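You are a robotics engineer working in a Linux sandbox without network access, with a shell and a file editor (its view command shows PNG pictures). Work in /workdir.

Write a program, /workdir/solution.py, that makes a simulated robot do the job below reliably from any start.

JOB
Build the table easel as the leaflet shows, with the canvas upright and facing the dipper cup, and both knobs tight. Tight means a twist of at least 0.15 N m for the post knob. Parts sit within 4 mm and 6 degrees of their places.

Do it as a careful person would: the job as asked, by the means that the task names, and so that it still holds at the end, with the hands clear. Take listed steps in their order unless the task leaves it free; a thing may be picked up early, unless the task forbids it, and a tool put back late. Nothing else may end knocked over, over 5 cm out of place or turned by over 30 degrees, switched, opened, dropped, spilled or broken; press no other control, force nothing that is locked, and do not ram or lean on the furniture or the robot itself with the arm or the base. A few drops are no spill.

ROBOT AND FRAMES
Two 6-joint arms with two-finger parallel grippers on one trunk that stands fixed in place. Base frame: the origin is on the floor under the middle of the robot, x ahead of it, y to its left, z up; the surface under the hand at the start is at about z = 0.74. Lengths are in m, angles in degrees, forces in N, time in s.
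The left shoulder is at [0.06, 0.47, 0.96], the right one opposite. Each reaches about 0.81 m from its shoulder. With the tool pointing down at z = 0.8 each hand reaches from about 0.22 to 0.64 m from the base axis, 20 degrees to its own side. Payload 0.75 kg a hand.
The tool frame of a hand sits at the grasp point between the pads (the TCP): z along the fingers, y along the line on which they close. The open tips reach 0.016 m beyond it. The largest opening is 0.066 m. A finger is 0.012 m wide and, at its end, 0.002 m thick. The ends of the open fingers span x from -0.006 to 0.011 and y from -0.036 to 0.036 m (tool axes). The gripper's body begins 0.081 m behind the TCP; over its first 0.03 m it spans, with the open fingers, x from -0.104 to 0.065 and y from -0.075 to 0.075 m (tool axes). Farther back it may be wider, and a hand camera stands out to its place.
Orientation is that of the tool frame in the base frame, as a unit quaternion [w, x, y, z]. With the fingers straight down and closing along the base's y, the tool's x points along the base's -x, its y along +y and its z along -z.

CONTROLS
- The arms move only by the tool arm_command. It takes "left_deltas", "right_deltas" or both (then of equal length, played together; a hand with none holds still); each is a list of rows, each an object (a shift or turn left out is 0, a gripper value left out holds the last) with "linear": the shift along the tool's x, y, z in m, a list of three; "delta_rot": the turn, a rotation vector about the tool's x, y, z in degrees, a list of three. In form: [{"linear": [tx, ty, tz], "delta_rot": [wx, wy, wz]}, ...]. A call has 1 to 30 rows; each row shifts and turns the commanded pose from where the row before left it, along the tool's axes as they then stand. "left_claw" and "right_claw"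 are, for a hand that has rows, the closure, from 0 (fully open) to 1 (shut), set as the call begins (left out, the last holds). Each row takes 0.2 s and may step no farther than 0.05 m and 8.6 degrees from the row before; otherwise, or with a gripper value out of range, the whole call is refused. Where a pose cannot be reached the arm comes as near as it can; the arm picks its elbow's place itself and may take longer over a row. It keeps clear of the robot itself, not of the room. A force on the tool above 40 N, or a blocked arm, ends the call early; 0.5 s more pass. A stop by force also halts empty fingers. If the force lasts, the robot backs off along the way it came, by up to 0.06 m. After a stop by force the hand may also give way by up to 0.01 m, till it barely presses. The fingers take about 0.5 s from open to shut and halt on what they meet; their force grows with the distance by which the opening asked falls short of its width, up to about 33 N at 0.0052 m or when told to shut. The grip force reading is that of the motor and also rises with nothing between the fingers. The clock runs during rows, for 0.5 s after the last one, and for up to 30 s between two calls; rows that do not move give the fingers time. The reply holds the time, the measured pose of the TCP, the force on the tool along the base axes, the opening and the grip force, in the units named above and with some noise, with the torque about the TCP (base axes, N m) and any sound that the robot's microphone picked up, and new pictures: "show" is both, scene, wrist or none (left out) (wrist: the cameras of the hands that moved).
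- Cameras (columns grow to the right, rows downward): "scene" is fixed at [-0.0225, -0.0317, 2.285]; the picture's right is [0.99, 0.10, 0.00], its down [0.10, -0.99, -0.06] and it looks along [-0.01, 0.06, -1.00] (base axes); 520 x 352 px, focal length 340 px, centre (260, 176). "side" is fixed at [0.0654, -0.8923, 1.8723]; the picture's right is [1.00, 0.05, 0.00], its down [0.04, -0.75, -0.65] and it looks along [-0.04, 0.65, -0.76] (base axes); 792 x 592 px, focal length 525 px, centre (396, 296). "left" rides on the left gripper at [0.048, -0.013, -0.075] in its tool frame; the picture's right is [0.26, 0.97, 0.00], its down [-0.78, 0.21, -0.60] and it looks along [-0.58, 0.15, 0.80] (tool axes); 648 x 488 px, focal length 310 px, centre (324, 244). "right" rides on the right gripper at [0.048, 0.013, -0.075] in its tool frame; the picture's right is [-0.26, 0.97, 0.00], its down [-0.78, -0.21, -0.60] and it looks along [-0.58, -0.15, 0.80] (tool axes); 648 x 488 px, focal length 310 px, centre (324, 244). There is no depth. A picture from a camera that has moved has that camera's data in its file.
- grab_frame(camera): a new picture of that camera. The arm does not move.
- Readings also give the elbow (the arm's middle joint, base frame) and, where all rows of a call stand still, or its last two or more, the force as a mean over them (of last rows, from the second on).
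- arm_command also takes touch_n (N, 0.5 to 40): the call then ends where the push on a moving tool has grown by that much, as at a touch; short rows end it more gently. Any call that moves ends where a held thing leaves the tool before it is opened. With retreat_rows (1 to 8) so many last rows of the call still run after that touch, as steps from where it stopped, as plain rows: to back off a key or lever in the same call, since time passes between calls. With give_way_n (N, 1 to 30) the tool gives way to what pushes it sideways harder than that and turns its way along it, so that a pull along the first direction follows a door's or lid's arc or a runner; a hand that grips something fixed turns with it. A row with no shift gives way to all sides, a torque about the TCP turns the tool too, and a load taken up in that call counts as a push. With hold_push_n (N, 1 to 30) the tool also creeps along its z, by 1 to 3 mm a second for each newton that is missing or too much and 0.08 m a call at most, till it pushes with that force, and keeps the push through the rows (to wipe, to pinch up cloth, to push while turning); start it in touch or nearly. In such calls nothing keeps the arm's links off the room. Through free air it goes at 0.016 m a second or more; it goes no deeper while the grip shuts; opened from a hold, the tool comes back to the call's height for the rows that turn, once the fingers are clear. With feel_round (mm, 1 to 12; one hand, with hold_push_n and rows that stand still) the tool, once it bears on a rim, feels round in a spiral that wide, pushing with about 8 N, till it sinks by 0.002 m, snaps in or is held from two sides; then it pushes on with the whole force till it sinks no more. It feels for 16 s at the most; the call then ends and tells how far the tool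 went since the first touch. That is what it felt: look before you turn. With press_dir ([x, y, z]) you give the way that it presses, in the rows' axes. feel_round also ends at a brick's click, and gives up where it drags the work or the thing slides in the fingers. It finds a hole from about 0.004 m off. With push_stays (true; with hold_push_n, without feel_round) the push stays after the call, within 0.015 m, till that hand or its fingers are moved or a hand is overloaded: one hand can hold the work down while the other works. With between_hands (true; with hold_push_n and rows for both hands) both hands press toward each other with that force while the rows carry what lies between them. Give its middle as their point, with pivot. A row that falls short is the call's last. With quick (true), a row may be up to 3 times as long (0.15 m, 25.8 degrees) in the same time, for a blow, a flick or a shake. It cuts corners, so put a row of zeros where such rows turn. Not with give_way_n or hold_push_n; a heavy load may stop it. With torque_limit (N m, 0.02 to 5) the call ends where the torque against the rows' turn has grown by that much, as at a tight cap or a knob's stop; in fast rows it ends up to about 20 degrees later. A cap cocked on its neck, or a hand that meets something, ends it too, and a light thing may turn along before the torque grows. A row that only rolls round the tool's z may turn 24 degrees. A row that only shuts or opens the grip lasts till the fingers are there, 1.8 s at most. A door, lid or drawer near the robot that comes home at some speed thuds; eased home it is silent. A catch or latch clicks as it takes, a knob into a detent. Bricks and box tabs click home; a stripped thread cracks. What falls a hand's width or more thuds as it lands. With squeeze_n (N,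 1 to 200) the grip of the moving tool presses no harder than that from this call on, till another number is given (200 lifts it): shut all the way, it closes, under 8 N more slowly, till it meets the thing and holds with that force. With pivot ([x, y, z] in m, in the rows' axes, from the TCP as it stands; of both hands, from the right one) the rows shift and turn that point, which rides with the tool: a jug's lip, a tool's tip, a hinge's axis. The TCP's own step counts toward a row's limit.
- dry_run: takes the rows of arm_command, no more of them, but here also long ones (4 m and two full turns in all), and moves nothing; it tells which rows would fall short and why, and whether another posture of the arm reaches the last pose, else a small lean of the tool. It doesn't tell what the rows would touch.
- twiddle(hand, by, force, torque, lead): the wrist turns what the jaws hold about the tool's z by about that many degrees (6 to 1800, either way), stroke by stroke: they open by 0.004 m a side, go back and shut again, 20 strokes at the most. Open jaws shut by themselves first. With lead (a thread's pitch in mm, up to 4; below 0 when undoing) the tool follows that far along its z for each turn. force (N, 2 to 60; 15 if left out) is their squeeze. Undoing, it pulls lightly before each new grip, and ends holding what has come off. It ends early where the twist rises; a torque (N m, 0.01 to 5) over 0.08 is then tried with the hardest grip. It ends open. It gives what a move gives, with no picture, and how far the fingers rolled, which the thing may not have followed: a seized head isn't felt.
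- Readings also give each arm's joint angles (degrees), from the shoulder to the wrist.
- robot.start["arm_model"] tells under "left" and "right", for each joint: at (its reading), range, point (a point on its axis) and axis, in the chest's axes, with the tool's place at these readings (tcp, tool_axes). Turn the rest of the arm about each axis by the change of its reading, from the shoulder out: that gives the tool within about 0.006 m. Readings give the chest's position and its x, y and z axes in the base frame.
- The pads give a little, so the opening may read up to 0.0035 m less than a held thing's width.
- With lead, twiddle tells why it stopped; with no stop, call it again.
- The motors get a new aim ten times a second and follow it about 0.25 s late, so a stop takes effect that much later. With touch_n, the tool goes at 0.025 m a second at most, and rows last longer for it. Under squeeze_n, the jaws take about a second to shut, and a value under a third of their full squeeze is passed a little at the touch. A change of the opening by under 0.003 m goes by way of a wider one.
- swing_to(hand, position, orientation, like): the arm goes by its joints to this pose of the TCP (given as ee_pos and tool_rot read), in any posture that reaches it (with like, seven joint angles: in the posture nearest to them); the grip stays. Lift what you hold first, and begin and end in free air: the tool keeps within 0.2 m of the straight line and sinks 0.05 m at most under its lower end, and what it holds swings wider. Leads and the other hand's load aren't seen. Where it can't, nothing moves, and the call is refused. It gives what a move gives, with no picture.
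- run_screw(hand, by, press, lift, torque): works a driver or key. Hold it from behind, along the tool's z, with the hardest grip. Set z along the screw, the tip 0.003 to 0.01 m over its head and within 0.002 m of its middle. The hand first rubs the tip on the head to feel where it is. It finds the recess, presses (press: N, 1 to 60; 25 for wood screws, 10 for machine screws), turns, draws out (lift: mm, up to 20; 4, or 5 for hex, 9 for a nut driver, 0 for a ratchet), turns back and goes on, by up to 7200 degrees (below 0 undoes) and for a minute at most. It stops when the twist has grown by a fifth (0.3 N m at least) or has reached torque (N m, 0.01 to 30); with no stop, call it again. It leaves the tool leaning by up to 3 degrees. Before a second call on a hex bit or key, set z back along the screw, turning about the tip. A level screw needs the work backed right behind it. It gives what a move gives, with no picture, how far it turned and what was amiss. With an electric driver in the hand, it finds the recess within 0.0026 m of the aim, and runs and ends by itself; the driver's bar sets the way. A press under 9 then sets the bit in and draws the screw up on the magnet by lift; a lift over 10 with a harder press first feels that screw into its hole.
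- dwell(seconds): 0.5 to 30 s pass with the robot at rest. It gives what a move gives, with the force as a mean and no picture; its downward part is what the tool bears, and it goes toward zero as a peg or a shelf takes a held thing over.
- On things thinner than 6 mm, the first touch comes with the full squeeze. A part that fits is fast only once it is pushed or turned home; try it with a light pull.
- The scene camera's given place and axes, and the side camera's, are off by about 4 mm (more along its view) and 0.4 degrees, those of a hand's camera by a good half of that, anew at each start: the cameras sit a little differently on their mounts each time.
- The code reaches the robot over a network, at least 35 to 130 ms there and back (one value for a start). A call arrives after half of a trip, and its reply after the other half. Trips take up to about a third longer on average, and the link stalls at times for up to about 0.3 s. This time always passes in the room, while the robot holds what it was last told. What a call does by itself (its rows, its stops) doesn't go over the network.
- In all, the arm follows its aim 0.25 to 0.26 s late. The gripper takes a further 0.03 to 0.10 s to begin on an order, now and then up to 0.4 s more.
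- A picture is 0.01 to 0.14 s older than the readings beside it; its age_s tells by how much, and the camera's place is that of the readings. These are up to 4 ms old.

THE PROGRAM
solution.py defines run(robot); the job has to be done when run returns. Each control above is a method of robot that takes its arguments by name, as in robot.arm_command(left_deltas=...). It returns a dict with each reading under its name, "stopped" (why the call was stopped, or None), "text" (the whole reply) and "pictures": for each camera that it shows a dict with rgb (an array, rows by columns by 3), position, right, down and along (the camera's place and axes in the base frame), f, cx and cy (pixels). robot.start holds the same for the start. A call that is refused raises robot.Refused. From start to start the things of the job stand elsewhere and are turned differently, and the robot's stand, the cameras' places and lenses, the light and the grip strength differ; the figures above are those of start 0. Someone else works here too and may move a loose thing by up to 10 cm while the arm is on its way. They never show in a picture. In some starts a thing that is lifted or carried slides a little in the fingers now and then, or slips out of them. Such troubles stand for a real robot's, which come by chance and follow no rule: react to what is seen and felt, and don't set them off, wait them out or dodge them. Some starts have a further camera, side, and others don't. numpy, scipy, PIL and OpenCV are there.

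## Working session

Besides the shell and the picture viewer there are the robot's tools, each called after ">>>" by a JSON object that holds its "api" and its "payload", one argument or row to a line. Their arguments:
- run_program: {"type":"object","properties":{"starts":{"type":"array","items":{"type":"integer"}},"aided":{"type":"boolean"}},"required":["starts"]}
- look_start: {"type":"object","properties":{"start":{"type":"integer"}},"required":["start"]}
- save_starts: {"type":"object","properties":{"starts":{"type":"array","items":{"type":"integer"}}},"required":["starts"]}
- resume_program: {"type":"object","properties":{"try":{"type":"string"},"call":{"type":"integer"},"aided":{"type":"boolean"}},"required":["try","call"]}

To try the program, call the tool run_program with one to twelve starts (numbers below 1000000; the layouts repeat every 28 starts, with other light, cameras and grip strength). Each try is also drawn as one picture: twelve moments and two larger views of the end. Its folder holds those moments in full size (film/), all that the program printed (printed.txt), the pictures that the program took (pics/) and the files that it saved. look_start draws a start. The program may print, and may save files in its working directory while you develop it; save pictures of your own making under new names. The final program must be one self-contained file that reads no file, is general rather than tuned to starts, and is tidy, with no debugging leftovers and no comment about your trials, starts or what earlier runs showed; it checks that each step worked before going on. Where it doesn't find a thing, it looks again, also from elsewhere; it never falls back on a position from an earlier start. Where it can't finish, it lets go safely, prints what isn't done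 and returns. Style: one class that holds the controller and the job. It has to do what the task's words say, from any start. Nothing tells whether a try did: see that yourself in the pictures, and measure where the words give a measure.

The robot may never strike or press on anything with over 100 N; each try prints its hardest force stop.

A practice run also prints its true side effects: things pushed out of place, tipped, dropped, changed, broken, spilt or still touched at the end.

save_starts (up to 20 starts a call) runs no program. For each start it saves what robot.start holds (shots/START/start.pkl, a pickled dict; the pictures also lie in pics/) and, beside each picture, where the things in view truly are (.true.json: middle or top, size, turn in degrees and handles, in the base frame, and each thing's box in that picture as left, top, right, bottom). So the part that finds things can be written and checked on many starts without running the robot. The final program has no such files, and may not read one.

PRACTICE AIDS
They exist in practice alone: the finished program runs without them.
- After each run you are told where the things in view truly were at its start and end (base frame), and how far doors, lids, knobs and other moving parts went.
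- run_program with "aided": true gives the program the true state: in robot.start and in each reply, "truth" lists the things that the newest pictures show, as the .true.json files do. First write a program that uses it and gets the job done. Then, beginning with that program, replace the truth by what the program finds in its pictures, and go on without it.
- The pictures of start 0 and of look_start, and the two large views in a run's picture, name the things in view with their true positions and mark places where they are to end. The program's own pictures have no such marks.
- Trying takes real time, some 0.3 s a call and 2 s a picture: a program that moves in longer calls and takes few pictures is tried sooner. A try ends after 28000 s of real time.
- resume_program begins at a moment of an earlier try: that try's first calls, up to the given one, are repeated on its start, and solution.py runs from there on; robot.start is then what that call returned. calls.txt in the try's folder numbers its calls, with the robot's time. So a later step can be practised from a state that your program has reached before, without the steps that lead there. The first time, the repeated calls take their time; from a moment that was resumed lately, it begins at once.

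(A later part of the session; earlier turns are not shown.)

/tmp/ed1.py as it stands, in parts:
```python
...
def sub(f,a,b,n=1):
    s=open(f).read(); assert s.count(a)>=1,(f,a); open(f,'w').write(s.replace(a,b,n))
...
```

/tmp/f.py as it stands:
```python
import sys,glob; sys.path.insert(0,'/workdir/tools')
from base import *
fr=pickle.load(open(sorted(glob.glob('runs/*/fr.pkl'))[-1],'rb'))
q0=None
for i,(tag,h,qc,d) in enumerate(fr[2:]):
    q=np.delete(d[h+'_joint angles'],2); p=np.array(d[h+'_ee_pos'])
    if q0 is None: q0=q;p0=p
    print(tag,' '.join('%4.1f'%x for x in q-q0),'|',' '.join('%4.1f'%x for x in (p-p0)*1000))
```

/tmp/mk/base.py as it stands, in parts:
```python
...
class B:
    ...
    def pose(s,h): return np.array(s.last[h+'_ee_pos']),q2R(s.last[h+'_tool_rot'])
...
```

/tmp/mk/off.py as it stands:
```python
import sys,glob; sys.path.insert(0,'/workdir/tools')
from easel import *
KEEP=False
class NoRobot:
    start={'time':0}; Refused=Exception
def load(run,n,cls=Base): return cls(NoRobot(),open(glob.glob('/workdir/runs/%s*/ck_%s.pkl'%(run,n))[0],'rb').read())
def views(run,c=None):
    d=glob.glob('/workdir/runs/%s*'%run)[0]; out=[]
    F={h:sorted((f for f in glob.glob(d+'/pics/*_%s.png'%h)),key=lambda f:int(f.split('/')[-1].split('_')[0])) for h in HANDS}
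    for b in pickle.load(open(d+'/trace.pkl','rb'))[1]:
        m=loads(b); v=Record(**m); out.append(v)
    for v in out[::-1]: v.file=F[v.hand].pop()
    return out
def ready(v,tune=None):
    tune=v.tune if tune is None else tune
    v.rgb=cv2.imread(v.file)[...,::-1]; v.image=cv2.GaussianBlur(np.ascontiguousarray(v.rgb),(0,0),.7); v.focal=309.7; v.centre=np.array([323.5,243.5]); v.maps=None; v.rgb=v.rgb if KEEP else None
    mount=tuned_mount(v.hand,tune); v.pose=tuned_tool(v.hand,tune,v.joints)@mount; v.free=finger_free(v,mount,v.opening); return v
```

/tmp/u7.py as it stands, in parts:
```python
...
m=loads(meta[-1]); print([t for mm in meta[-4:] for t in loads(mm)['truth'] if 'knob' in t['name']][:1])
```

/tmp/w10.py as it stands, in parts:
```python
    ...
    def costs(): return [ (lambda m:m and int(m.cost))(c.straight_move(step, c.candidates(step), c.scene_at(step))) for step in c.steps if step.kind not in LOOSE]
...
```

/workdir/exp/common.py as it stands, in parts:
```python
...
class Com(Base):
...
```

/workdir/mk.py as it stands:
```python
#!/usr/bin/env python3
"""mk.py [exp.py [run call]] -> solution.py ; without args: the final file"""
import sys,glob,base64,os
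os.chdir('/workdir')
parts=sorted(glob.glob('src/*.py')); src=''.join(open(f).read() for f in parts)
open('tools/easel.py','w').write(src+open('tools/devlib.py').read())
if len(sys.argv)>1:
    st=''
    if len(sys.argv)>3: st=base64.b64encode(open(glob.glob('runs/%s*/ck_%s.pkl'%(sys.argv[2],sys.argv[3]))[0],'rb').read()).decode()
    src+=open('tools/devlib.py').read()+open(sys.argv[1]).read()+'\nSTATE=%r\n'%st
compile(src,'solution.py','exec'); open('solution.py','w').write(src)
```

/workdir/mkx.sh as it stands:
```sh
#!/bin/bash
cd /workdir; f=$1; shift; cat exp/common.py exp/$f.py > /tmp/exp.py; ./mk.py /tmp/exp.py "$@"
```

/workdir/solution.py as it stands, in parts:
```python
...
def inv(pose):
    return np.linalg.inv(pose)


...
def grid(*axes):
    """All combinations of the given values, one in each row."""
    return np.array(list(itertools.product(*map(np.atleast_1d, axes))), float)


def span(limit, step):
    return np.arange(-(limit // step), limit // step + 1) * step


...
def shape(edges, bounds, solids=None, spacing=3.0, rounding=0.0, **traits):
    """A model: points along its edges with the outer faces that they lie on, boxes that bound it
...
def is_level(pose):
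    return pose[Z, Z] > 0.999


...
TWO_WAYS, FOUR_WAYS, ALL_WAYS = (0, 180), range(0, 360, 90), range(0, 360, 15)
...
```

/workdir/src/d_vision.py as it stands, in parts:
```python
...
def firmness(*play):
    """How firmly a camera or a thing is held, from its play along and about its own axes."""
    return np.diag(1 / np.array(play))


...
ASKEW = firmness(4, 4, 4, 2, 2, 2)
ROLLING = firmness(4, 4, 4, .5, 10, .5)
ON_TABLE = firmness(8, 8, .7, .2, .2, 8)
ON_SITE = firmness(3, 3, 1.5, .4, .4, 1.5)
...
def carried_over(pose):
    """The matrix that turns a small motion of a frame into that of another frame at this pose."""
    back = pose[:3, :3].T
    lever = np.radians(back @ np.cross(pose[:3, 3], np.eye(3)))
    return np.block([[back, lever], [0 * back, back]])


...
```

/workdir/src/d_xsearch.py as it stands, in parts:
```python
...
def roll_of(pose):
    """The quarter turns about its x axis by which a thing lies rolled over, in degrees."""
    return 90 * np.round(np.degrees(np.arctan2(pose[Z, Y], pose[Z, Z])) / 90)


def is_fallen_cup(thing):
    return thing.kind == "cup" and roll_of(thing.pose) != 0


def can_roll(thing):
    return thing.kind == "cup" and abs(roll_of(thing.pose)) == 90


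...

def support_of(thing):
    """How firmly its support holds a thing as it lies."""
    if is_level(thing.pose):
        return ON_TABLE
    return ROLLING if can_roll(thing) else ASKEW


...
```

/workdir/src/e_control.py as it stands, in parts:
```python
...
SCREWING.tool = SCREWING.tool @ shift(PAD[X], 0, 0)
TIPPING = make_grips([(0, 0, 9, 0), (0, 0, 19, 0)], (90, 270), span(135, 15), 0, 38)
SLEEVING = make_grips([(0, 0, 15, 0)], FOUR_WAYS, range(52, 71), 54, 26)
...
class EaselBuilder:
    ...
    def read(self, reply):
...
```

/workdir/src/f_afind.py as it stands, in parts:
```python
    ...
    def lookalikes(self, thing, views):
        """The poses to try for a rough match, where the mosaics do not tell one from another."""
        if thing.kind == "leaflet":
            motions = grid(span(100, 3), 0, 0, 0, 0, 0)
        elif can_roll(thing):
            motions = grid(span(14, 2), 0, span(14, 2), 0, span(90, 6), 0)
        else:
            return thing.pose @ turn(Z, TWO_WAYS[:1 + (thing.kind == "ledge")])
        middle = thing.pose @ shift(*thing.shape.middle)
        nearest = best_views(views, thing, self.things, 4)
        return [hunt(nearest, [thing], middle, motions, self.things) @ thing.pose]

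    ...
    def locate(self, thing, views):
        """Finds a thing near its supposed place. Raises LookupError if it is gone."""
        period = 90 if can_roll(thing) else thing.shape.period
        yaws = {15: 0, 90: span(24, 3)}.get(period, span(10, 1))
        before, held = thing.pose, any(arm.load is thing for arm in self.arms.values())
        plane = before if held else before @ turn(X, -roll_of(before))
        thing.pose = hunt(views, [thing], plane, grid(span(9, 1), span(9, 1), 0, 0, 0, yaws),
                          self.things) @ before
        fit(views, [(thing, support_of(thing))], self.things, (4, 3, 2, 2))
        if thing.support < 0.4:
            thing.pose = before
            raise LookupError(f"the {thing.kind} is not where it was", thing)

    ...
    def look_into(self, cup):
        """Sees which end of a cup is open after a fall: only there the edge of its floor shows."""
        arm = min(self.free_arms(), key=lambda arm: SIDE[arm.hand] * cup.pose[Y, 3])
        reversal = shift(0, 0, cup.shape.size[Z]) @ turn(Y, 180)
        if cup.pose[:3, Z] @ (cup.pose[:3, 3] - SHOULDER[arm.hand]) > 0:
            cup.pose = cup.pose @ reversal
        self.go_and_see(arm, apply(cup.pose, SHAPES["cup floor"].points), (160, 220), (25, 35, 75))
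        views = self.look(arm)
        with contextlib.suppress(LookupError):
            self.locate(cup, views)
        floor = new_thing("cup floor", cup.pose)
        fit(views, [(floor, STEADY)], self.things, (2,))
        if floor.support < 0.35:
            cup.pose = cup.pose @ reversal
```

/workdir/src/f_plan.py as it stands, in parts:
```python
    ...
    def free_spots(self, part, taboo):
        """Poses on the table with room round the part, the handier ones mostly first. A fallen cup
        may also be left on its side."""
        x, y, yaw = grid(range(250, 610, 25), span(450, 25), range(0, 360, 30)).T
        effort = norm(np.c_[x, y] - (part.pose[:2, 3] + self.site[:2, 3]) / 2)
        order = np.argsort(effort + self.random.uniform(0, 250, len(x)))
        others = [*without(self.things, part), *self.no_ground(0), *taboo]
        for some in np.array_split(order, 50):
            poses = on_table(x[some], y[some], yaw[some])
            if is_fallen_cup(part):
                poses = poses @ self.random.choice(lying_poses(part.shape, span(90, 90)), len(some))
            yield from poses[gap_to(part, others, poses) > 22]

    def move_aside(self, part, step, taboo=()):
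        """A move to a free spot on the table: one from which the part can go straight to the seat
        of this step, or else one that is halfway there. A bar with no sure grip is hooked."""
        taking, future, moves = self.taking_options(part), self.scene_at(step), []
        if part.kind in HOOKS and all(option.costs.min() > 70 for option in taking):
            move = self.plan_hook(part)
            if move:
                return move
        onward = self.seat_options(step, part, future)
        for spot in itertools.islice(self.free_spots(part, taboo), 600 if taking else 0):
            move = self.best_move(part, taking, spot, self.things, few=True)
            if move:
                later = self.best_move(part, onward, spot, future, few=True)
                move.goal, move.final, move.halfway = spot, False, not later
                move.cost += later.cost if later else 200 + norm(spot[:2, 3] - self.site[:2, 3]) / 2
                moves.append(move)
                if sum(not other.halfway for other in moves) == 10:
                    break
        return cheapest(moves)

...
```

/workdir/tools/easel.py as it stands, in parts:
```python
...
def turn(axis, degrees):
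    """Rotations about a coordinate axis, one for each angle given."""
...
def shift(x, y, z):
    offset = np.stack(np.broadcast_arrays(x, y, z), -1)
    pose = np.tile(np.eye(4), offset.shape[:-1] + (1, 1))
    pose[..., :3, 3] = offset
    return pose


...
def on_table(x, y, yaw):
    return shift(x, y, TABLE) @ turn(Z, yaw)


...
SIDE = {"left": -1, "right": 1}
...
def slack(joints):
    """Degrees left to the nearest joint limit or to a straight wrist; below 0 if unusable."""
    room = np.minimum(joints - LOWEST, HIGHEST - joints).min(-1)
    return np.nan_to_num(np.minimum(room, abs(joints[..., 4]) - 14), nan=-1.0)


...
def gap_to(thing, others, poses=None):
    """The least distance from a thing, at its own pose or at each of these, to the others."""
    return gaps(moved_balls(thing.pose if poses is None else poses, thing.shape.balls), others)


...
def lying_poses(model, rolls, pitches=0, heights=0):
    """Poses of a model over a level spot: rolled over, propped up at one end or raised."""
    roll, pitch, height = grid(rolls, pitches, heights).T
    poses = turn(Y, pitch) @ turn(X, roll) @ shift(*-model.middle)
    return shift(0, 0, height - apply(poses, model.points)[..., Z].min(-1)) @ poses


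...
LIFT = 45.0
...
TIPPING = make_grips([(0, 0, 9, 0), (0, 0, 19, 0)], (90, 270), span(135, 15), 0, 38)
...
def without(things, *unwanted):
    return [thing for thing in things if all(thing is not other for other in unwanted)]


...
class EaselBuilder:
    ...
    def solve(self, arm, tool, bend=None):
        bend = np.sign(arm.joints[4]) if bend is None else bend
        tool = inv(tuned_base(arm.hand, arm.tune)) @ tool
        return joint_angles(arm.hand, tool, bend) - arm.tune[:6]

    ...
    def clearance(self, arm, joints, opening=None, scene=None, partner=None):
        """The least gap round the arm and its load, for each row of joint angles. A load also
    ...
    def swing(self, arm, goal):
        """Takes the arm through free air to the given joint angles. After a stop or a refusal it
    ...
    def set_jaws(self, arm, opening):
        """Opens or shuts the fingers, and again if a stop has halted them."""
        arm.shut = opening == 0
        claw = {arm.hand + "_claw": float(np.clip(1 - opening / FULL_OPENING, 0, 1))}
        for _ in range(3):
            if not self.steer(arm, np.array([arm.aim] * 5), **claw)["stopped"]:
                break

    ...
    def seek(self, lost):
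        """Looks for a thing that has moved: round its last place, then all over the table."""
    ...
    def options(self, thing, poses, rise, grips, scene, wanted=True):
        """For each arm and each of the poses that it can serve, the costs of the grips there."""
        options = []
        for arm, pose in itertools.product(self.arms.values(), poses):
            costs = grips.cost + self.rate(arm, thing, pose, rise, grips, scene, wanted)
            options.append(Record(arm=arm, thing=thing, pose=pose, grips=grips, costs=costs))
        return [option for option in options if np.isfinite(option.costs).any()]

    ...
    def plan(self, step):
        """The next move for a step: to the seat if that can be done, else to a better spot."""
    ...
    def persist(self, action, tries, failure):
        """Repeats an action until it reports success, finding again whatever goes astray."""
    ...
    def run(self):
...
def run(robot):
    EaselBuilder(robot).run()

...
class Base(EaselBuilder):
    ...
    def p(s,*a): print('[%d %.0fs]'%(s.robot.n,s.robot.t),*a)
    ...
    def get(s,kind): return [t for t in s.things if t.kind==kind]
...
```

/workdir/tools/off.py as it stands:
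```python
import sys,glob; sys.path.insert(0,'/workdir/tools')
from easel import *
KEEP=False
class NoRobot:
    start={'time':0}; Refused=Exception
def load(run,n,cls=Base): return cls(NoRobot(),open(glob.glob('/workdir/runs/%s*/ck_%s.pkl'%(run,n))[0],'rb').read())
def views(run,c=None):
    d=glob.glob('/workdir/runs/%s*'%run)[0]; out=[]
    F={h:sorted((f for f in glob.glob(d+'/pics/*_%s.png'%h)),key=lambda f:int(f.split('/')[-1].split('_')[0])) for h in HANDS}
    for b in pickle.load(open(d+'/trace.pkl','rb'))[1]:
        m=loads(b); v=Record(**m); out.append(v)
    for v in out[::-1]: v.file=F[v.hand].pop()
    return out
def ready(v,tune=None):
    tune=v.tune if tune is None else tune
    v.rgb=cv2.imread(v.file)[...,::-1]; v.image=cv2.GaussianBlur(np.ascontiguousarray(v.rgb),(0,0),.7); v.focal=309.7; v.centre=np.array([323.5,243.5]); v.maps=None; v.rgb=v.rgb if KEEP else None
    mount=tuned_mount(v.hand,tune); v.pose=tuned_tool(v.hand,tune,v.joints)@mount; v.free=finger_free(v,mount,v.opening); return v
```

View /workdir/view/b.png

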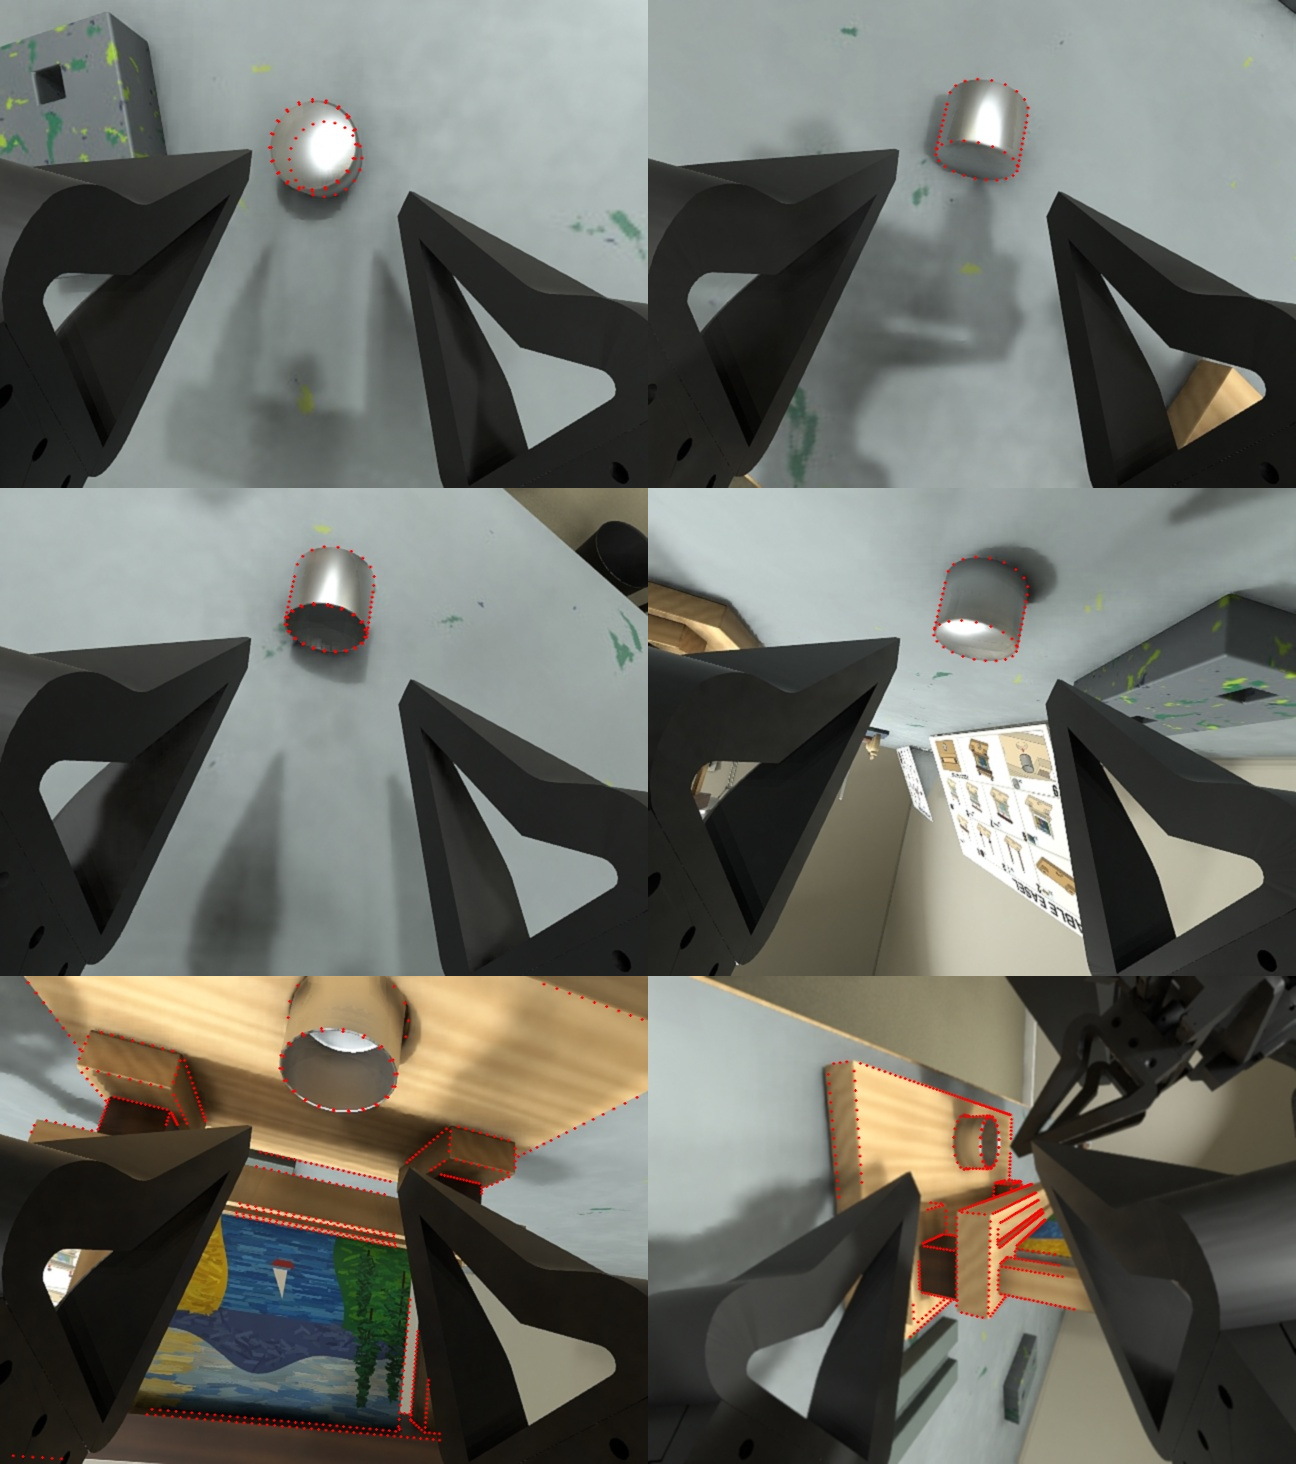

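```bash
cd /workdir && cat > exp/cupy.py <<'EOF'
class Dev(Com):
    drops=0
    def mount(s,step,move):
        if s.drops>=NDROP: return Com.mount(s,step,move)
        s.drops+=1; arm=move.arm; r=s.rng
        for _ in range(300):
            P=shift(r.uniform(330,520),r.uniform(170,300)*-SIDE[arm.hand],r.uniform(850,1020))@turn(Z,r.uniform(0,360))@turn(X,r.uniform(10,70))
            q=s.solve(arm,P@move.grip)
            if slack(q)>5 and s.clearance(arm,q)>25: break
        s.swing(arm,q); s.p('DROP',s.drops); s.set_jaws(arm,55); t=arm.load; arm.load=None
        raise LookupError('dropped',t)
    def main(s):
        s.rng=np.random.default_rng(SEED); s.seek(s.get('cup')[0])
        s.persist(functools.partial(s.advance,s.steps[-1]),40,'cup'); s.run()
NDROP=8; SEED=1
EOF
./mkx.sh cupy 049_start274 814
```

```text
(no output)
```

>>> {"api": "resume_program", "payload": {
  "try": "049_start274",
  "call": 814,
  "aided": true
}}

```text
start 274: the program ran to its end; ended at 1775 s after 292 calls; force stops 0; side effects: none; picture: runs/051_start274/film.png
truly, at the start (base frame, m): easel foot middle [0.475, 0.129, 0.759], turned 179.0 degrees; easel post middle [0.691, 0.274, 0.851], turned -80.0 degrees; square collar middle [0.572, 0.342, 0.753], turned -49.0 degrees; easel post middle [0.704, 0.205, 0.851], turned -80.0 degrees; square collar middle [0.605, 0.257, 0.753], turned -124.0 degrees; grooved ledge middle [0.405, 0.371, 0.748], turned -83.0 degrees; landscape canvas middle [0.478, -0.051, 0.791], turned -92.0 degrees; clamp bar middle [0.392, -0.097, 0.748], turned -96.0 degrees; head rail middle [0.297, -0.162, 0.746], turned -81.0 degrees; dipper cup middle [0.314, 0.304, 0.754], turned -69.0 degrees; post knob middle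 [0.665, 0.088, 0.748], turned -171.0 degrees; post knob middle [0.626, -0.061, 0.748], turned -141.0 degrees; canvas rest middle [0.478, -0.051, 0.748], turned -92.0 degrees; post holder middle [0.698, 0.239, 0.753], turned -80.0 degrees; long frame moulding middle [0.47, 0.691, 0.751], turned -2.0 degrees
truly, at the end (base frame, m): easel foot middle [0.347, 0.007, 0.759], turned -92.0 degrees; easel post middle [0.367, -0.074, 0.855], turned 177.0 degrees; square collar middle [0.371, 0.086, 0.791], turned -2.0 degrees; easel post middle [0.371, 0.086, 0.855], turned 177.0 degrees; grooved ledge middle [0.359, 0.006, 0.812], turned -92.0 degrees; landscape canvas middle [0.369, 0.006, 0.86], turned -91.0 degrees; clamp bar middle [0.369, 0.006, 0.909], turned -92.0 degrees; head rail middle [0.369, 0.007, 0.942], turned -91.0 degrees; dipper cup middle [0.621, -0.049, 0.754], turned -86.0 degrees; post knob middle [0.371, 0.086, 0.956], turned -125.0 degrees; post knob middle [0.367, -0.074, 0.956], turned 34.0 degrees; canvas rest middle [0.478, -0.051, 0.748], turned -92.0 degrees; leaflet middle [0.795, -0.168, 0.873], turned -97.0 degrees; post holder middle [0.695, 0.241, 0.753], turned -80.0 degrees; manikin shin middle [0.565, -0.51, 0.786], turned -90.0 degrees; manikin forearm middle [0.495, -0.51, 0.784], turned -90.0 degrees
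Looking again: dropped.
Looking again: dropped.
! REFUSED 877 swing_to it found no way there; nothing moved [22.9377751769954, -57.2489035504078, 0.0, 82.2572
Looking again: dropped.
Looking again: dropped.
Looking again: dropped.
   STOPPED 1062 swing_to stopped (left hand): the held thing left the tool; the commanded pose is now the meas
Looking again: the cup slipped out of the fingers.
Traceback (most recent call last):
```

```bash
cd /workdir; ./lg 051 274 | grep -v "CK \|settled\|  foot \|  hold\|  at "
```

```text
[827 1373s] find cup [281. 230. 740.] 15 m 0.75 s 0.97/138 err 3/3 
[829 1377s]   locate cup [0.3 0.7 0.7 0.9] sup 0.82/61 err 3/4
[829 1377s] INTO floor 0.86/12 roll 0.0 axis [-0. -0.  1.]
    truth dipper cup [0.28, 0.233, 0.754] -63.0 0 [0.74, 0.768] 
[829 1377s] take cup left cost 14 tilt 30 [281. 230. 741.] final
[835 1385s]   locate cup [ 0.6 -0.4  0.2 -0. ] sup 0.82/54 err 3/4
[839 1392s]   grip 36.5 23.5 [-0.2 -0.4  0.1  0.   0.2  0.3]
[842 1398s] DROP 1
Looking again: dropped.
[857 1414s] find cup [416. 263. 740.] 11 m 0.69 s 0.90/219 err 6/2 
[859 1417s]   locate cup [-0.1  0.3  0.7  3.4] sup 0.75/61 err 5/6
[859 1417s] INTO floor 0.79/12 roll 0.0 axis [-0. -0.  1.]
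    truth dipper cup [0.414, 0.268, 0.754] -96.0 0 [0.74, 0.768] 
[859 1417s] take cup left cost 14 tilt 30 [416. 263. 741.] final
[865 1425s]   locate cup [-0.3  0.2  0.2 -0. ] sup 0.71/54 err 5/6
[869 1432s]   grip 36.7 24.1 [ 0.7 -1.2 -0.2  0.1 -0.1 -0.2]
[873 1440s] DROP 2
Looking again: dropped.
[888 1457s] find cup [457. 125. 740.] 15 m 0.41 s 0.79/208 err 6/4 
[891 1461s]   locate cup [ 0.1 -0.2 -0.1  2.2] sup 0.44/60 err 6/6
[891 1461s] INTO floor 0.09/11 roll 180.0 axis [-0.  0. -1.]
    truth dipper cup [0.457, 0.131, 0.754] -49.0 180 [0.74, 0.768] 
[891 1461s] take cup left cost 81 tilt 45 [457. 125. 768.] [362.88 218.  ]
[894 1467s]   locate cup [ 0.3 -1.6  1.7  0. ] sup 0.85/30 err 27/6
[901 1483s]   grip 36.2 23.7 [ 0.1  0.4 -0.5 -0.2 -0.1  0.3]
[914 1502s]   locate cup [ 2.2  0.6 -2.3 -0. ] sup 0.75/30 err 14/7
[914 1502s] take cup left cost 22 tilt 40 [360. 219. 759.] final
[920 1510s]   locate cup [-0.   1.3 -2.1 -0. ] sup 0.73/64 err 16/7
[924 1518s]   grip 36.8 24.3 [ 0.7 -1.2  0.4 -0.3  0.1  0. ]
[927 1525s] DROP 3
Looking again: dropped.
[942 1542s] find cup [599. 272. 740.] -0 m 0.32 s 0.73/204 err 8/4 
[945 1545s]   locate cup [-0.  -0.2 -0.   4.1] sup 0.45/61 err 8/0
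[945 1545s] INTO floor 0.11/12 roll -180.0 axis [-0. -0. -1.]
    truth dipper cup [0.596, 0.28, 0.754] 49.0 180 [0.74, 0.768] 
[945 1545s] take cup left cost 79 tilt -45 [599. 272. 768.] [412.12 282.  ]
[951 1554s]   locate cup [ 0.2 -0.7 -0.3  0.1] sup 0.80/43 err 30/0
[955 1562s]   grip 36.4 24.1 [ 0.6 -0.7  0.9 -0.   0.2  0.2]
[967 1580s]   locate cup [0.5 1.  1.1 0. ] sup 0.61/43 err 15/2
[967 1580s] take cup left cost 22 tilt 40 [411. 281. 760.] final
[973 1588s]   locate cup [ 0.5 -1.4 -3.  -0. ] sup 0.64/63 err 18/2
[977 1596s]   grip 36.2 23.4 [ 1.3 -1.1  0.6 -0.2 -0.3 -0.2]
[981 1603s] DROP 4
Looking again: dropped.
[995 1619s] find cup [311. 216. 740.] 4 m 0.43 s 0.73/194 err 4/7 
[997 1622s]   locate cup [ 0.1  0.3 -0.6  5.5] sup 0.66/60 err 3/1
[997 1622s] INTO floor 0.03/11 roll 180.0 axis [ 0.  0. -1.]
    truth dipper cup [0.31, 0.219, 0.754] -64.0 180 [0.74, 0.768] 
[997 1622s] take cup left cost 82 tilt -45 [311. 216. 767.] [412.88 293.  ]
[1003 1632s]   locate cup [-0.8 -0.3 -0.7 -0. ] sup 0.90/43 err 28/1
[1007 1640s]   grip 36.9 24.3 [ 0.7 -0.7  0.4 -0.2 -0.2  0.3]
[1019 1658s]   locate cup [-8.4  0.2 -0.3 -0. ] sup 0.71/43 err 20/2
[1019 1658s] take cup left cost 30 tilt 40 [417. 286. 759.] final
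[1025 1668s]   locate cup [ 0.3  0.6 -2.   0. ] sup 0.72/63 err 19/3
[1029 1676s]   grip 37.3 23.9 [ 1.1  0.7 -0.3  0.  -0.1 -0.2]
[1031 1681s] DROP 5
Looking again: dropped.
[1046 1697s] find cup [461.  20. 740.] 9 m 0.41 s 0.95/151 err 7/4 
[1049 1701s]   locate cup [-0.4  0.4  0.2  0.4] sup 0.79/61 err 6/4
[1049 1701s] INTO floor 0.71/12 roll -0.0 axis [-0.  0.  1.]
    truth dipper cup [0.462, 0.027, 0.754] -85.0 0 [0.74, 0.768] 
[1049 1701s] take cup left cost 19 tilt 40 [461.  21. 740.] final
[1055 1709s]   locate cup [0.4 0.7 0.5 0. ] sup 0.86/47 err 6/4
[1059 1716s]   grip 36.8 24.2 [ 1.4 -1.8  1.  -0.2 -0.2  0.3]
   STOPPED 1062 swing_to stopped (left hand): the held thing left the tool; the commanded pose is now the measured one
Looking again: the cup slipped out of the fingers.
[1077 1739s] find cup [618. -58. 740.] 15 m 0.27 s 0.74/183 err 10/4 
[1077 1739s] find cup [442. -63. 757.] -93 m 0.21 s 0.65/48 err 92/7 roll 90 pitch 0
[1100 1769s] find cup [617. -58. 740.] 16 m 0.38 s 0.76/313 err 10/3 
[1105 1775s]   locate cup [ 0.9 -0.7  0.1 -0.6] sup 0.45/57 err 10/4
[1105 1775s] INTO floor 0.03/11 roll 180.0 axis [-0.  0. -1.]
    truth dipper cup [0.621, -0.049, 0.754] -86.0 180 [0.74, 0.768] 
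    raise RuntimeError(f"the {step.kind} cannot be reached")
RuntimeError: the cup cannot be reached
real 289 s cpu 25
```

```bash
cd /workdir && cat > /tmp/y8.py <<'EOF'
from off import *
c=load('051_start274',1105); cup=c.get('cup')[0]; P=cup.pose
print([(t.kind,t.pose[:2,3].round(0)) for t in c.things if t.seat is None])
for spin in range(0,180,15):
    o=c.options(cup,[P@turn(Z,spin)],LIFT,TIPPING,c.things); print(spin,[(x.arm.hand,x.costs.min().round(0),np.isfinite(x.costs).sum()) for x in o])
rng=np.random.default_rng(0); res={}
for k in range(90):
    roll=(0,90,180)[k%3]
    while True:
        P=on_table(rng.uniform(230,680),rng.uniform(-400,400),rng.uniform(0,360) if roll==90 else 8)@lying_poses(cup.shape,roll)[0]
        if gap_to(cup,without(c.things,cup),P)>3: break
    cup.pose=P; m=c.plan(c.steps[-1]); r='none' if m is None else 'final' if m.final else 'half' if m.halfway else 'relay'
    if roll==180 and m is None: r+=' spin' if c.options(cup,P@turn(Z,range(0,180,15)),LIFT,TIPPING,c.things) else ''
    res.setdefault((roll,r),[]).append((*P[:2,3].round(0).astype(int).tolist(),int(np.degrees(np.arctan2(P[1,2],P[0,2]))) if roll==90 else 0))
for k,v in sorted(res.items()): print(k,len(v),v if 'none' in k[1] else '')
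EOF
time ./py /tmp/y8.py
```

```text
[('foot', array([343.,   4.])), ('holder', array([701., 231.])), ('rest', array([477., -56.])), ('leaflet', array([ 794., -178.])), ('cup', array([618., -59.])), ('obstacle', array([0., 0.]))]
0 []
15 []
30 []
45 [('right', np.float64(64.0), np.int64(6))]
60 [('right', np.float64(65.0), np.int64(2))]
75 [('right', np.float64(78.0), np.int64(1))]
90 [('right', np.float64(64.0), np.int64(4))]
105 []
120 []
135 []
150 []
165 []
(0, 'final') 27 
(0, 'relay') 3 
(90, 'final') 5 
(90, 'half') 5 
(90, 'none') 4 [(656, -126, 115), (467, 27, -167), (586, -14, -6), (636, -286, -63)]
(90, 'relay') 16 
(180, 'half') 2 
(180, 'none spin') 16 [(641, 85, 0), (309, 291, 0), (405, -292, 0), (631, -218, 0), (624, -353, 0), (394, -316, 0), (678, 359, 0), (619, 385, 0), (591, 339, 0), (243, 175, 0), (609, -347, 0), (332, -300, 0), (639, -366, 0), (567, 289, 0), (233, 218, 0), (623, -22, 0)]
(180, 'relay') 12 
real	1m49.901s
user	1m40.514s
sys	0m9.492s
```

```bash
cd /workdir && cat > /tmp/e3.py <<'EOF'
exec(open('/tmp/ed1.py').read())
sub('src/e_control.py','''(90, 270), span(135, 15), 0, 38)''','''ALL_WAYS, span(135, 15), 0, 38)''')
sub('src/f_afind.py','''        if floor.support < 0.35:
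            cup.pose = cup.pose @ reversal
''','''        if floor.support < 0.35:
            cup.pose = cup.pose @ reversal
''')
EOF
python3 /tmp/e3.py && ./mk.py && cp /tmp/solution_046.py solution.py
cat > /tmp/y8.py <<'EOF'
from off import *
c=load('051_start274',1105); cup=c.get('cup')[0]; P=cup.pose
rng=np.random.default_rng(0); res={}; mode=sys.argv[1]
for k in range(90):
    roll=(0,90,180)[k%3]
    while True:
        P=on_table(rng.uniform(230,680),rng.uniform(-400,400),rng.uniform(0,360) if roll==90 else 8)@lying_poses(cup.shape,roll)[0]
        if gap_to(cup,without(c.things,cup),P)>3: break
    if roll!=(90 if mode=='side' else 180): continue
    if mode=='radial':
        x,y=P[:2,3]; P=on_table(x,y,np.degrees(np.arctan2(y-np.copysign(470,y),x-60))+90)@lying_poses(cup.shape,roll)[0]
    cup.pose=P; r=''; t0=time.time()
    for _ in range(5):
        m=c.plan(c.steps[-1]); r+='X' if m is None else 'F' if m.final else 'u' if is_level(m.goal) else 's'
        if m is None or m.final: break
        cup.pose=m.goal
    res.setdefault((roll,r),[]).append((*P[:2,3].round(0).astype(int).tolist(),int(np.degrees(np.arctan2(P[1,2],P[0,2]))) if roll==90 else 0,round(time.time()-t0)))
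for k,v in sorted(res.items()): print(mode,k,len(v),v if 'F' not in k[1] else max(x[3] for x in v))
EOF
export OMP_NUM_THREADS=1; (./py /tmp/y8.py side & (./py /tmp/y8.py radial; ./py /tmp/y8.py fixed) ; wait)
```

```text
side (90, 'F') 5 1
side (90, 'X') 3 [(656, -126, 115, 1), (467, 27, -167, 1), (586, -14, -6, 1)]
side (90, 'sF') 7 5
side (90, 'ssF') 1 5
side (90, 'ssuF') 1 8
side (90, 'suF') 4 6
side (90, 'uF') 9 3
radial (180, 'X') 4 [(619, 385, 0, 2), (243, 175, 0, 2), (233, 218, 0, 2), (623, -22, 0, 1)]
radial (180, 'sF') 16 4
radial (180, 'ssF') 4 6
radial (180, 'sssF') 1 9
radial (180, 'ssssF') 3 11
radial (180, 'sssuF') 1 10
radial (180, 'ssuF') 1 7
fixed (180, 'X') 9 [(641, 85, 0, 2), (405, -292, 0, 2), (678, 359, 0, 2), (619, 385, 0, 2), (591, 339, 0, 2), (243, 175, 0, 2), (639, -366, 0, 2), (233, 218, 0, 3), (623, -22, 0, 2)]
fixed (180, 'sF') 14 4
fixed (180, 'ssF') 2 5
fixed (180, 'sssF') 2 10
fixed (180, 'ssssF') 1 13
fixed (180, 'suF') 2 5
```

```bash
cd /workdir && cat > /tmp/e4.py <<'EOF'
exec(open('/tmp/ed1.py').read())
sub('src/d_vision.py','''ROLLING = firmness(4, 4, 4, .5, 10, .5)
''','')
sub('src/d_xsearch.py','''roll_of(thing.pose) != 0''','''thing.pose[Z, Z] < 0.7''')
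sub('src/d_xsearch.py','''abs(roll_of(thing.pose)) == 90''','''abs(thing.pose[Z, Z]) < 0.7''')
sub('src/d_xsearch.py','''def support_of(thing):''','''def ground_of(thing):
    """A frame at a thing, with its z axis standing on what the thing lies on."""
    if can_roll(thing):
        return shift(*thing.pose[:3] @ (*thing.shape.middle, 1))
    return thing.pose @ turn(X, -roll_of(thing.pose))


def support_of(thing):''')
sub('src/d_xsearch.py','''    if is_level(thing.pose):
        return ON_TABLE
    return ROLLING if can_roll(thing) else ASKEW
''','''    if is_fallen_cup(thing):
        return ON_TABLE @ carried_over(inv(thing.pose) @ ground_of(thing))
    return ON_TABLE if is_level(thing.pose) else ASKEW
''')
sub('src/f_afind.py','''before @ turn(X, -roll_of(before))''','''ground_of(thing)''')
sub('src/f_afind.py','''grid(span(14, 2), 0, span(14, 2), 0, span(90, 6), 0)''','''grid(span(14, 2), span(14, 2), 0, 0, 0, span(90, 6))''')
sub('src/f_afind.py','''        middle = thing.pose @ shift(*thing.shape.middle)
''','')
sub('src/f_afind.py','''[thing], middle, motions''','''[thing], ground_of(thing), motions''')
sub('src/f_plan.py','''                poses = poses @ self.random.choice(lying_poses(part.shape, span(90, 90)), len(some))
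''','''                lyings = self.random.choice(lying_poses(part.shape, (0, 90, -90)), len(some))
                poses = poses @ lyings @ turn(Z, self.random.choice(ALL_WAYS, len(some)))
''')
sub('src/f_plan.py','''onward, spot, future, few=True)''','''onward, spot, future, few=is_level(spot))''')
EOF
python3 /tmp/e4.py && ./mk.py && cp /tmp/solution_046.py solution.py
export OMP_NUM_THREADS=1; (./py /tmp/y8.py side & ./py /tmp/y8.py fixed ; wait)
```

```text
side (90, 'F') 5 1
side (90, 'X') 3 [(656, -126, 115, 1), (467, 27, -167, 1), (586, -14, -6, 1)]
side (90, 'sF') 12 4
side (90, 'suF') 1 4
side (90, 'uF') 9 2
fixed (180, 'sF') 29 4
fixed (180, 'ssF') 1 5
```

```bash
cd /workdir && for f in runs/*/log.txt runs/*/printed.txt; do grep -A3 "slipped out" $f | grep -v "CK " | tr '\n' ' ' | sed "s|^\(.\)|$f \1|; s|$|\n|" | cut -c1-230; done | grep " at "
```

```text
runs/038_start56/log.txt Looking again: the clamp slipped out of the fingers. [501 861s]   at [ 401. -277.  781.] [515 877s] find clamp [ 399. -276.  740.] 121 m 0.73 s 0.95 err 7/0 
runs/038_start62/log.txt Looking again: the rail slipped out of the fingers. [570 946s]   at [ 391. -207.  902.]    STOPPED 571 arm_command stopped in row 1 (right hand): the held thing left the tool; the commanded pose is now the
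runs/038_start80/log.txt Looking again: the clamp slipped out of the fingers. [554 984s]   at [ 325. -238.  786.]    STOPPED 555 arm_command stopped in row 1 (right hand): the held thing left the tool; the commanded pose is now th
runs/041_start168/log.txt Looking again: the ledge slipped out of the fingers. [465 834s]   at [448. 276. 785.] [479 851s] find ledge [449. 275. 741.] -125 m 0.53 s 0.80/627 err 7/0  
runs/042_start189/log.txt Looking again: the ledge slipped out of the fingers. [513 961s]   at [445. 237. 881.] [526 976s] find ledge [451. 269. 741.] -79 m 0.72 s 0.92/694 err 4/0  
runs/042_start202/log.txt Looking again: the canvas slipped out of the fingers. [530 961s]   at [ 618. -333.  797.] [546 981s] find canvas [ 700. -268.  746.] -91 m 0.05 s 0.32/115 err 109/37  
runs/043_start195/log.txt Looking again: the rail slipped out of the fingers. [467 750s]   at [ 359. -322.  799.] [480 766s] find rail [ 360. -313.  740.] 93 m 0.63 s 0.93/247 err 4/0  
runs/043_start220/log.txt Looking again: the ledge slipped out of the fingers. [433 710s]   at [421. 305. 861.] [447 727s] find ledge [344. 249. 740.] -53 m 0.15 s 0.50/631 err 9/180  
runs/043_start221/log.txt Looking again: the ledge slipped out of the fingers. [435 717s]   at [ 401.  143. 1074.] [448 734s] find ledge [536. 132. 740.] -18 m 0.00 s 0.16/576 err 131/7  
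runs/044_start227/log.txt Looking again: the rail slipped out of the fingers. [581 973s]   at [ 424. -216.  813.] [595 989s] find rail [ 397. -198.  740.] 151 m 0.73 s 0.99/270 err 3/0  
runs/044_start233/log.txt Looking again: the ledge slipped out of the fingers. [428 687s]   at [392. 229. 855.] [442 702s] find ledge [343. 254. 744.] -66 m 0.18 s 0.48/797 err 3/0  -- Looking again: the ledge slipped out of the f
runs/045_start238/log.txt Looking again: the clamp slipped out of the fingers. [431 736s]   at [ 464. -180.  861.] [445 752s] find clamp [ 329. -280.  741.] 42 m 0.05 s 0.55/214 err 100/22  
runs/049_start247/log.txt Looking again: the cup slipped out of the fingers. [736 1316s]   at [ 416.   37. 1007.] [753 1336s] find cup [559.  97. 740.] 11 m 0.44 s 0.89/143 err 8/6  
runs/049_start261/log.txt Looking again: the rail slipped out of the fingers. [161 246s]   at [ 344. -125.  781.] [176 262s] find rail [ 346. -123.  741.] 105 m 0.71 s 0.99/248 err 2/1  
runs/049_start274/log.txt Looking again: the cup slipped out of the fingers. [814 1355s]   at [ 387.  243. 1014.] [827 1371s] find cup [485. 410. 740.] 17 m 0.06 s 0.43/82 err 7/3  
runs/051_start274/log.txt Looking again: the cup slipped out of the fingers. [1062 1721s]   at [485.  52. 894.] [1077 1739s] find cup [618. -58. 740.] 15 m 0.27 s 0.74/183 err 10/4  
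runs/037_start44/printed.txt Looking again: the ledge slipped out of the fingers. [402 706s]   at [397. 289. 778.] [416 722s] find ledge [398. 290. 741.] 71 m 0.70 s 0.91 err 4/1 -- Looking again: the clamp slipped out of the fing
```

```bash
cd /workdir && sed -i 's/^NDROP=.*/NDROP=10; SEED=2/' exp/cupy.py && ./mkx.sh cupy 049_start274 814
```

```text
(no output)
```

>>> {"api": "resume_program", "payload": {
  "try": "049_start274",
  "call": 814,
  "aided": true
}}

```text
start 274: the program ran to its end; ended at 1538 s after 122 calls; force stops 0; side effects: none; picture: runs/052_start274/film.png
truly, at the start (base frame, m): easel foot middle [0.475, 0.129, 0.759], turned 179.0 degrees; easel post middle [0.691, 0.274, 0.851], turned -80.0 degrees; square collar middle [0.572, 0.342, 0.753], turned -49.0 degrees; easel post middle [0.704, 0.205, 0.851], turned -80.0 degrees; square collar middle [0.605, 0.257, 0.753], turned -124.0 degrees; grooved ledge middle [0.405, 0.371, 0.748], turned -83.0 degrees; landscape canvas middle [0.478, -0.051, 0.791], turned -92.0 degrees; clamp bar middle [0.392, -0.097, 0.748], turned -96.0 degrees; head rail middle [0.297, -0.162, 0.746], turned -81.0 degrees; dipper cup middle [0.314, 0.304, 0.754], turned -69.0 degrees; post knob middle [0.665, 0.088, 0.748], turned -171.0 degrees; post knob middle [0.626, -0.061, 0.748], turned -141.0 degrees; canvas rest middle [0.478, -0.051, 0.748], turned -92.0 degrees; post holder middle [0.698, 0.239, 0.753], turned -80.0 degrees; long frame moulding middle [0.47, 0.691, 0.751], turned -2.0 degrees
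truly, at the end (base frame, m): easel foot middle [0.347, 0.007, 0.759], turned -92.0 degrees; easel post middle [0.367, -0.074, 0.855], turned 177.0 degrees; square collar middle [0.371, 0.086, 0.791], turned -2.0 degrees; easel post middle [0.371, 0.086, 0.855], turned 177.0 degrees; grooved ledge middle [0.359, 0.006, 0.812], turned -92.0 degrees; landscape canvas middle [0.369, 0.006, 0.86], turned -91.0 degrees; clamp bar middle [0.369, 0.006, 0.909], turned -92.0 degrees; head rail middle [0.369, 0.007, 0.942], turned -91.0 degrees; dipper cup middle [0.369, 0.191, 0.019], turned -29.0 degrees; post knob middle [0.371, 0.086, 0.956], turned -125.0 degrees; post knob middle [0.367, -0.074, 0.956], turned 34.0 degrees; manikin foot middle [0.389, -0.548, 0.75], turned -98.0 degrees; manikin forearm middle [0.495, -0.51, 0.784], turned -90.0 degrees; manikin foot middle [0.379, -0.621, 0.75], turned -82.0 degrees; manikin forearm middle [0.495, -0.57, 0.784], turned -90.0 degrees; manikin shin middle [0.565, -0.51, 0.786], turned -90.0 degrees
Looking again: dropped.
Looking again: dropped.
Traceback (most recent call last):
```

```bash
cd /workdir; ./lg 052 274 | grep -v "CK \|settled\|  foot \|  hold\|  at \|  grip\|dropped"
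```

```text
[827 1373s] find cup [511. 224. 740.] 13 m 0.66 s 0.93/127 err 8/1 
[829 1377s]   locate cup [-0.7  0.2  0.2  0.4] sup 0.73/61 err 7/1
[829 1377s] INTO floor 0.86/12 roll 0.0 axis [-0. -0.  1.]
    truth dipper cup [0.508, 0.231, 0.754] -138.0 0 [0.74, 0.768] 
[829 1377s] take cup left cost 14 tilt 30 [510. 224. 740.] final
[835 1384s]   locate cup [0.3 0.2 0.5 1.6] sup 0.74/52 err 7/3
[845 1405s] DROP 1
[859 1424s] find cup [356. 247. 740.] -1 m 0.40 s 0.70/241 err 5/3 
[861 1427s]   locate cup [-0.6  0.5 -0.2  3.2] sup 0.63/61 err 4/0
[861 1427s] INTO floor 0.08/12 roll -180.0 axis [ 0. -0. -1.]
    truth dipper cup [0.355, 0.251, 0.754] 32.0 180 [0.74, 0.768] 
[861 1427s] take cup left cost 77 tilt -45 [355. 247. 768.] [437.12 307.  ]
[867 1437s]   locate cup [-1.3 -0.8 -0.3  1.4] sup 0.82/43 err 29/1
[883 1464s]   locate cup [-0.6  0.3  0.3  0. ] sup 0.66/43 err 15/2
[883 1464s] take cup left cost 22 tilt 40 [437. 307. 759.] final
[889 1473s]   locate cup [ 0.  -0.3 -3.  -0. ] sup 0.62/63 err 17/1
[896 1487s] DROP 2
[910 1502s] find cup [365. 134. 740.] -4 m 0.01 s 0.22/65 err 117/6 
[910 1502s] find cup [278. 411. 758.] 135 m 0.03 s 0.39/63 err 179/1 roll 90 pitch 0
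[933 1532s] find cup [584. 659. 740.] 1 m 0.08 s 0.46/96 err 381/5 
[933 1532s] find cup [ 227. -334.  759.] -1 m 0.15 s 0.57/44 err 591/6 roll 90 pitch -0
[936 1538s]   locate cup [ 0. -0.  0. -0.] sup 0.35/29 err 591/6
[936 1538s] INTO floor 0.00/0 roll 90.0 axis [0.01 1.   0.  ]
    truth dipper cup [0.369, 0.191, 0.019] -29.0 90 [-0.008, 0.046] 
    raise RuntimeError(f"the {step.kind} cannot be reached")
RuntimeError: the cup cannot be reached
real 136 s cpu 18
```

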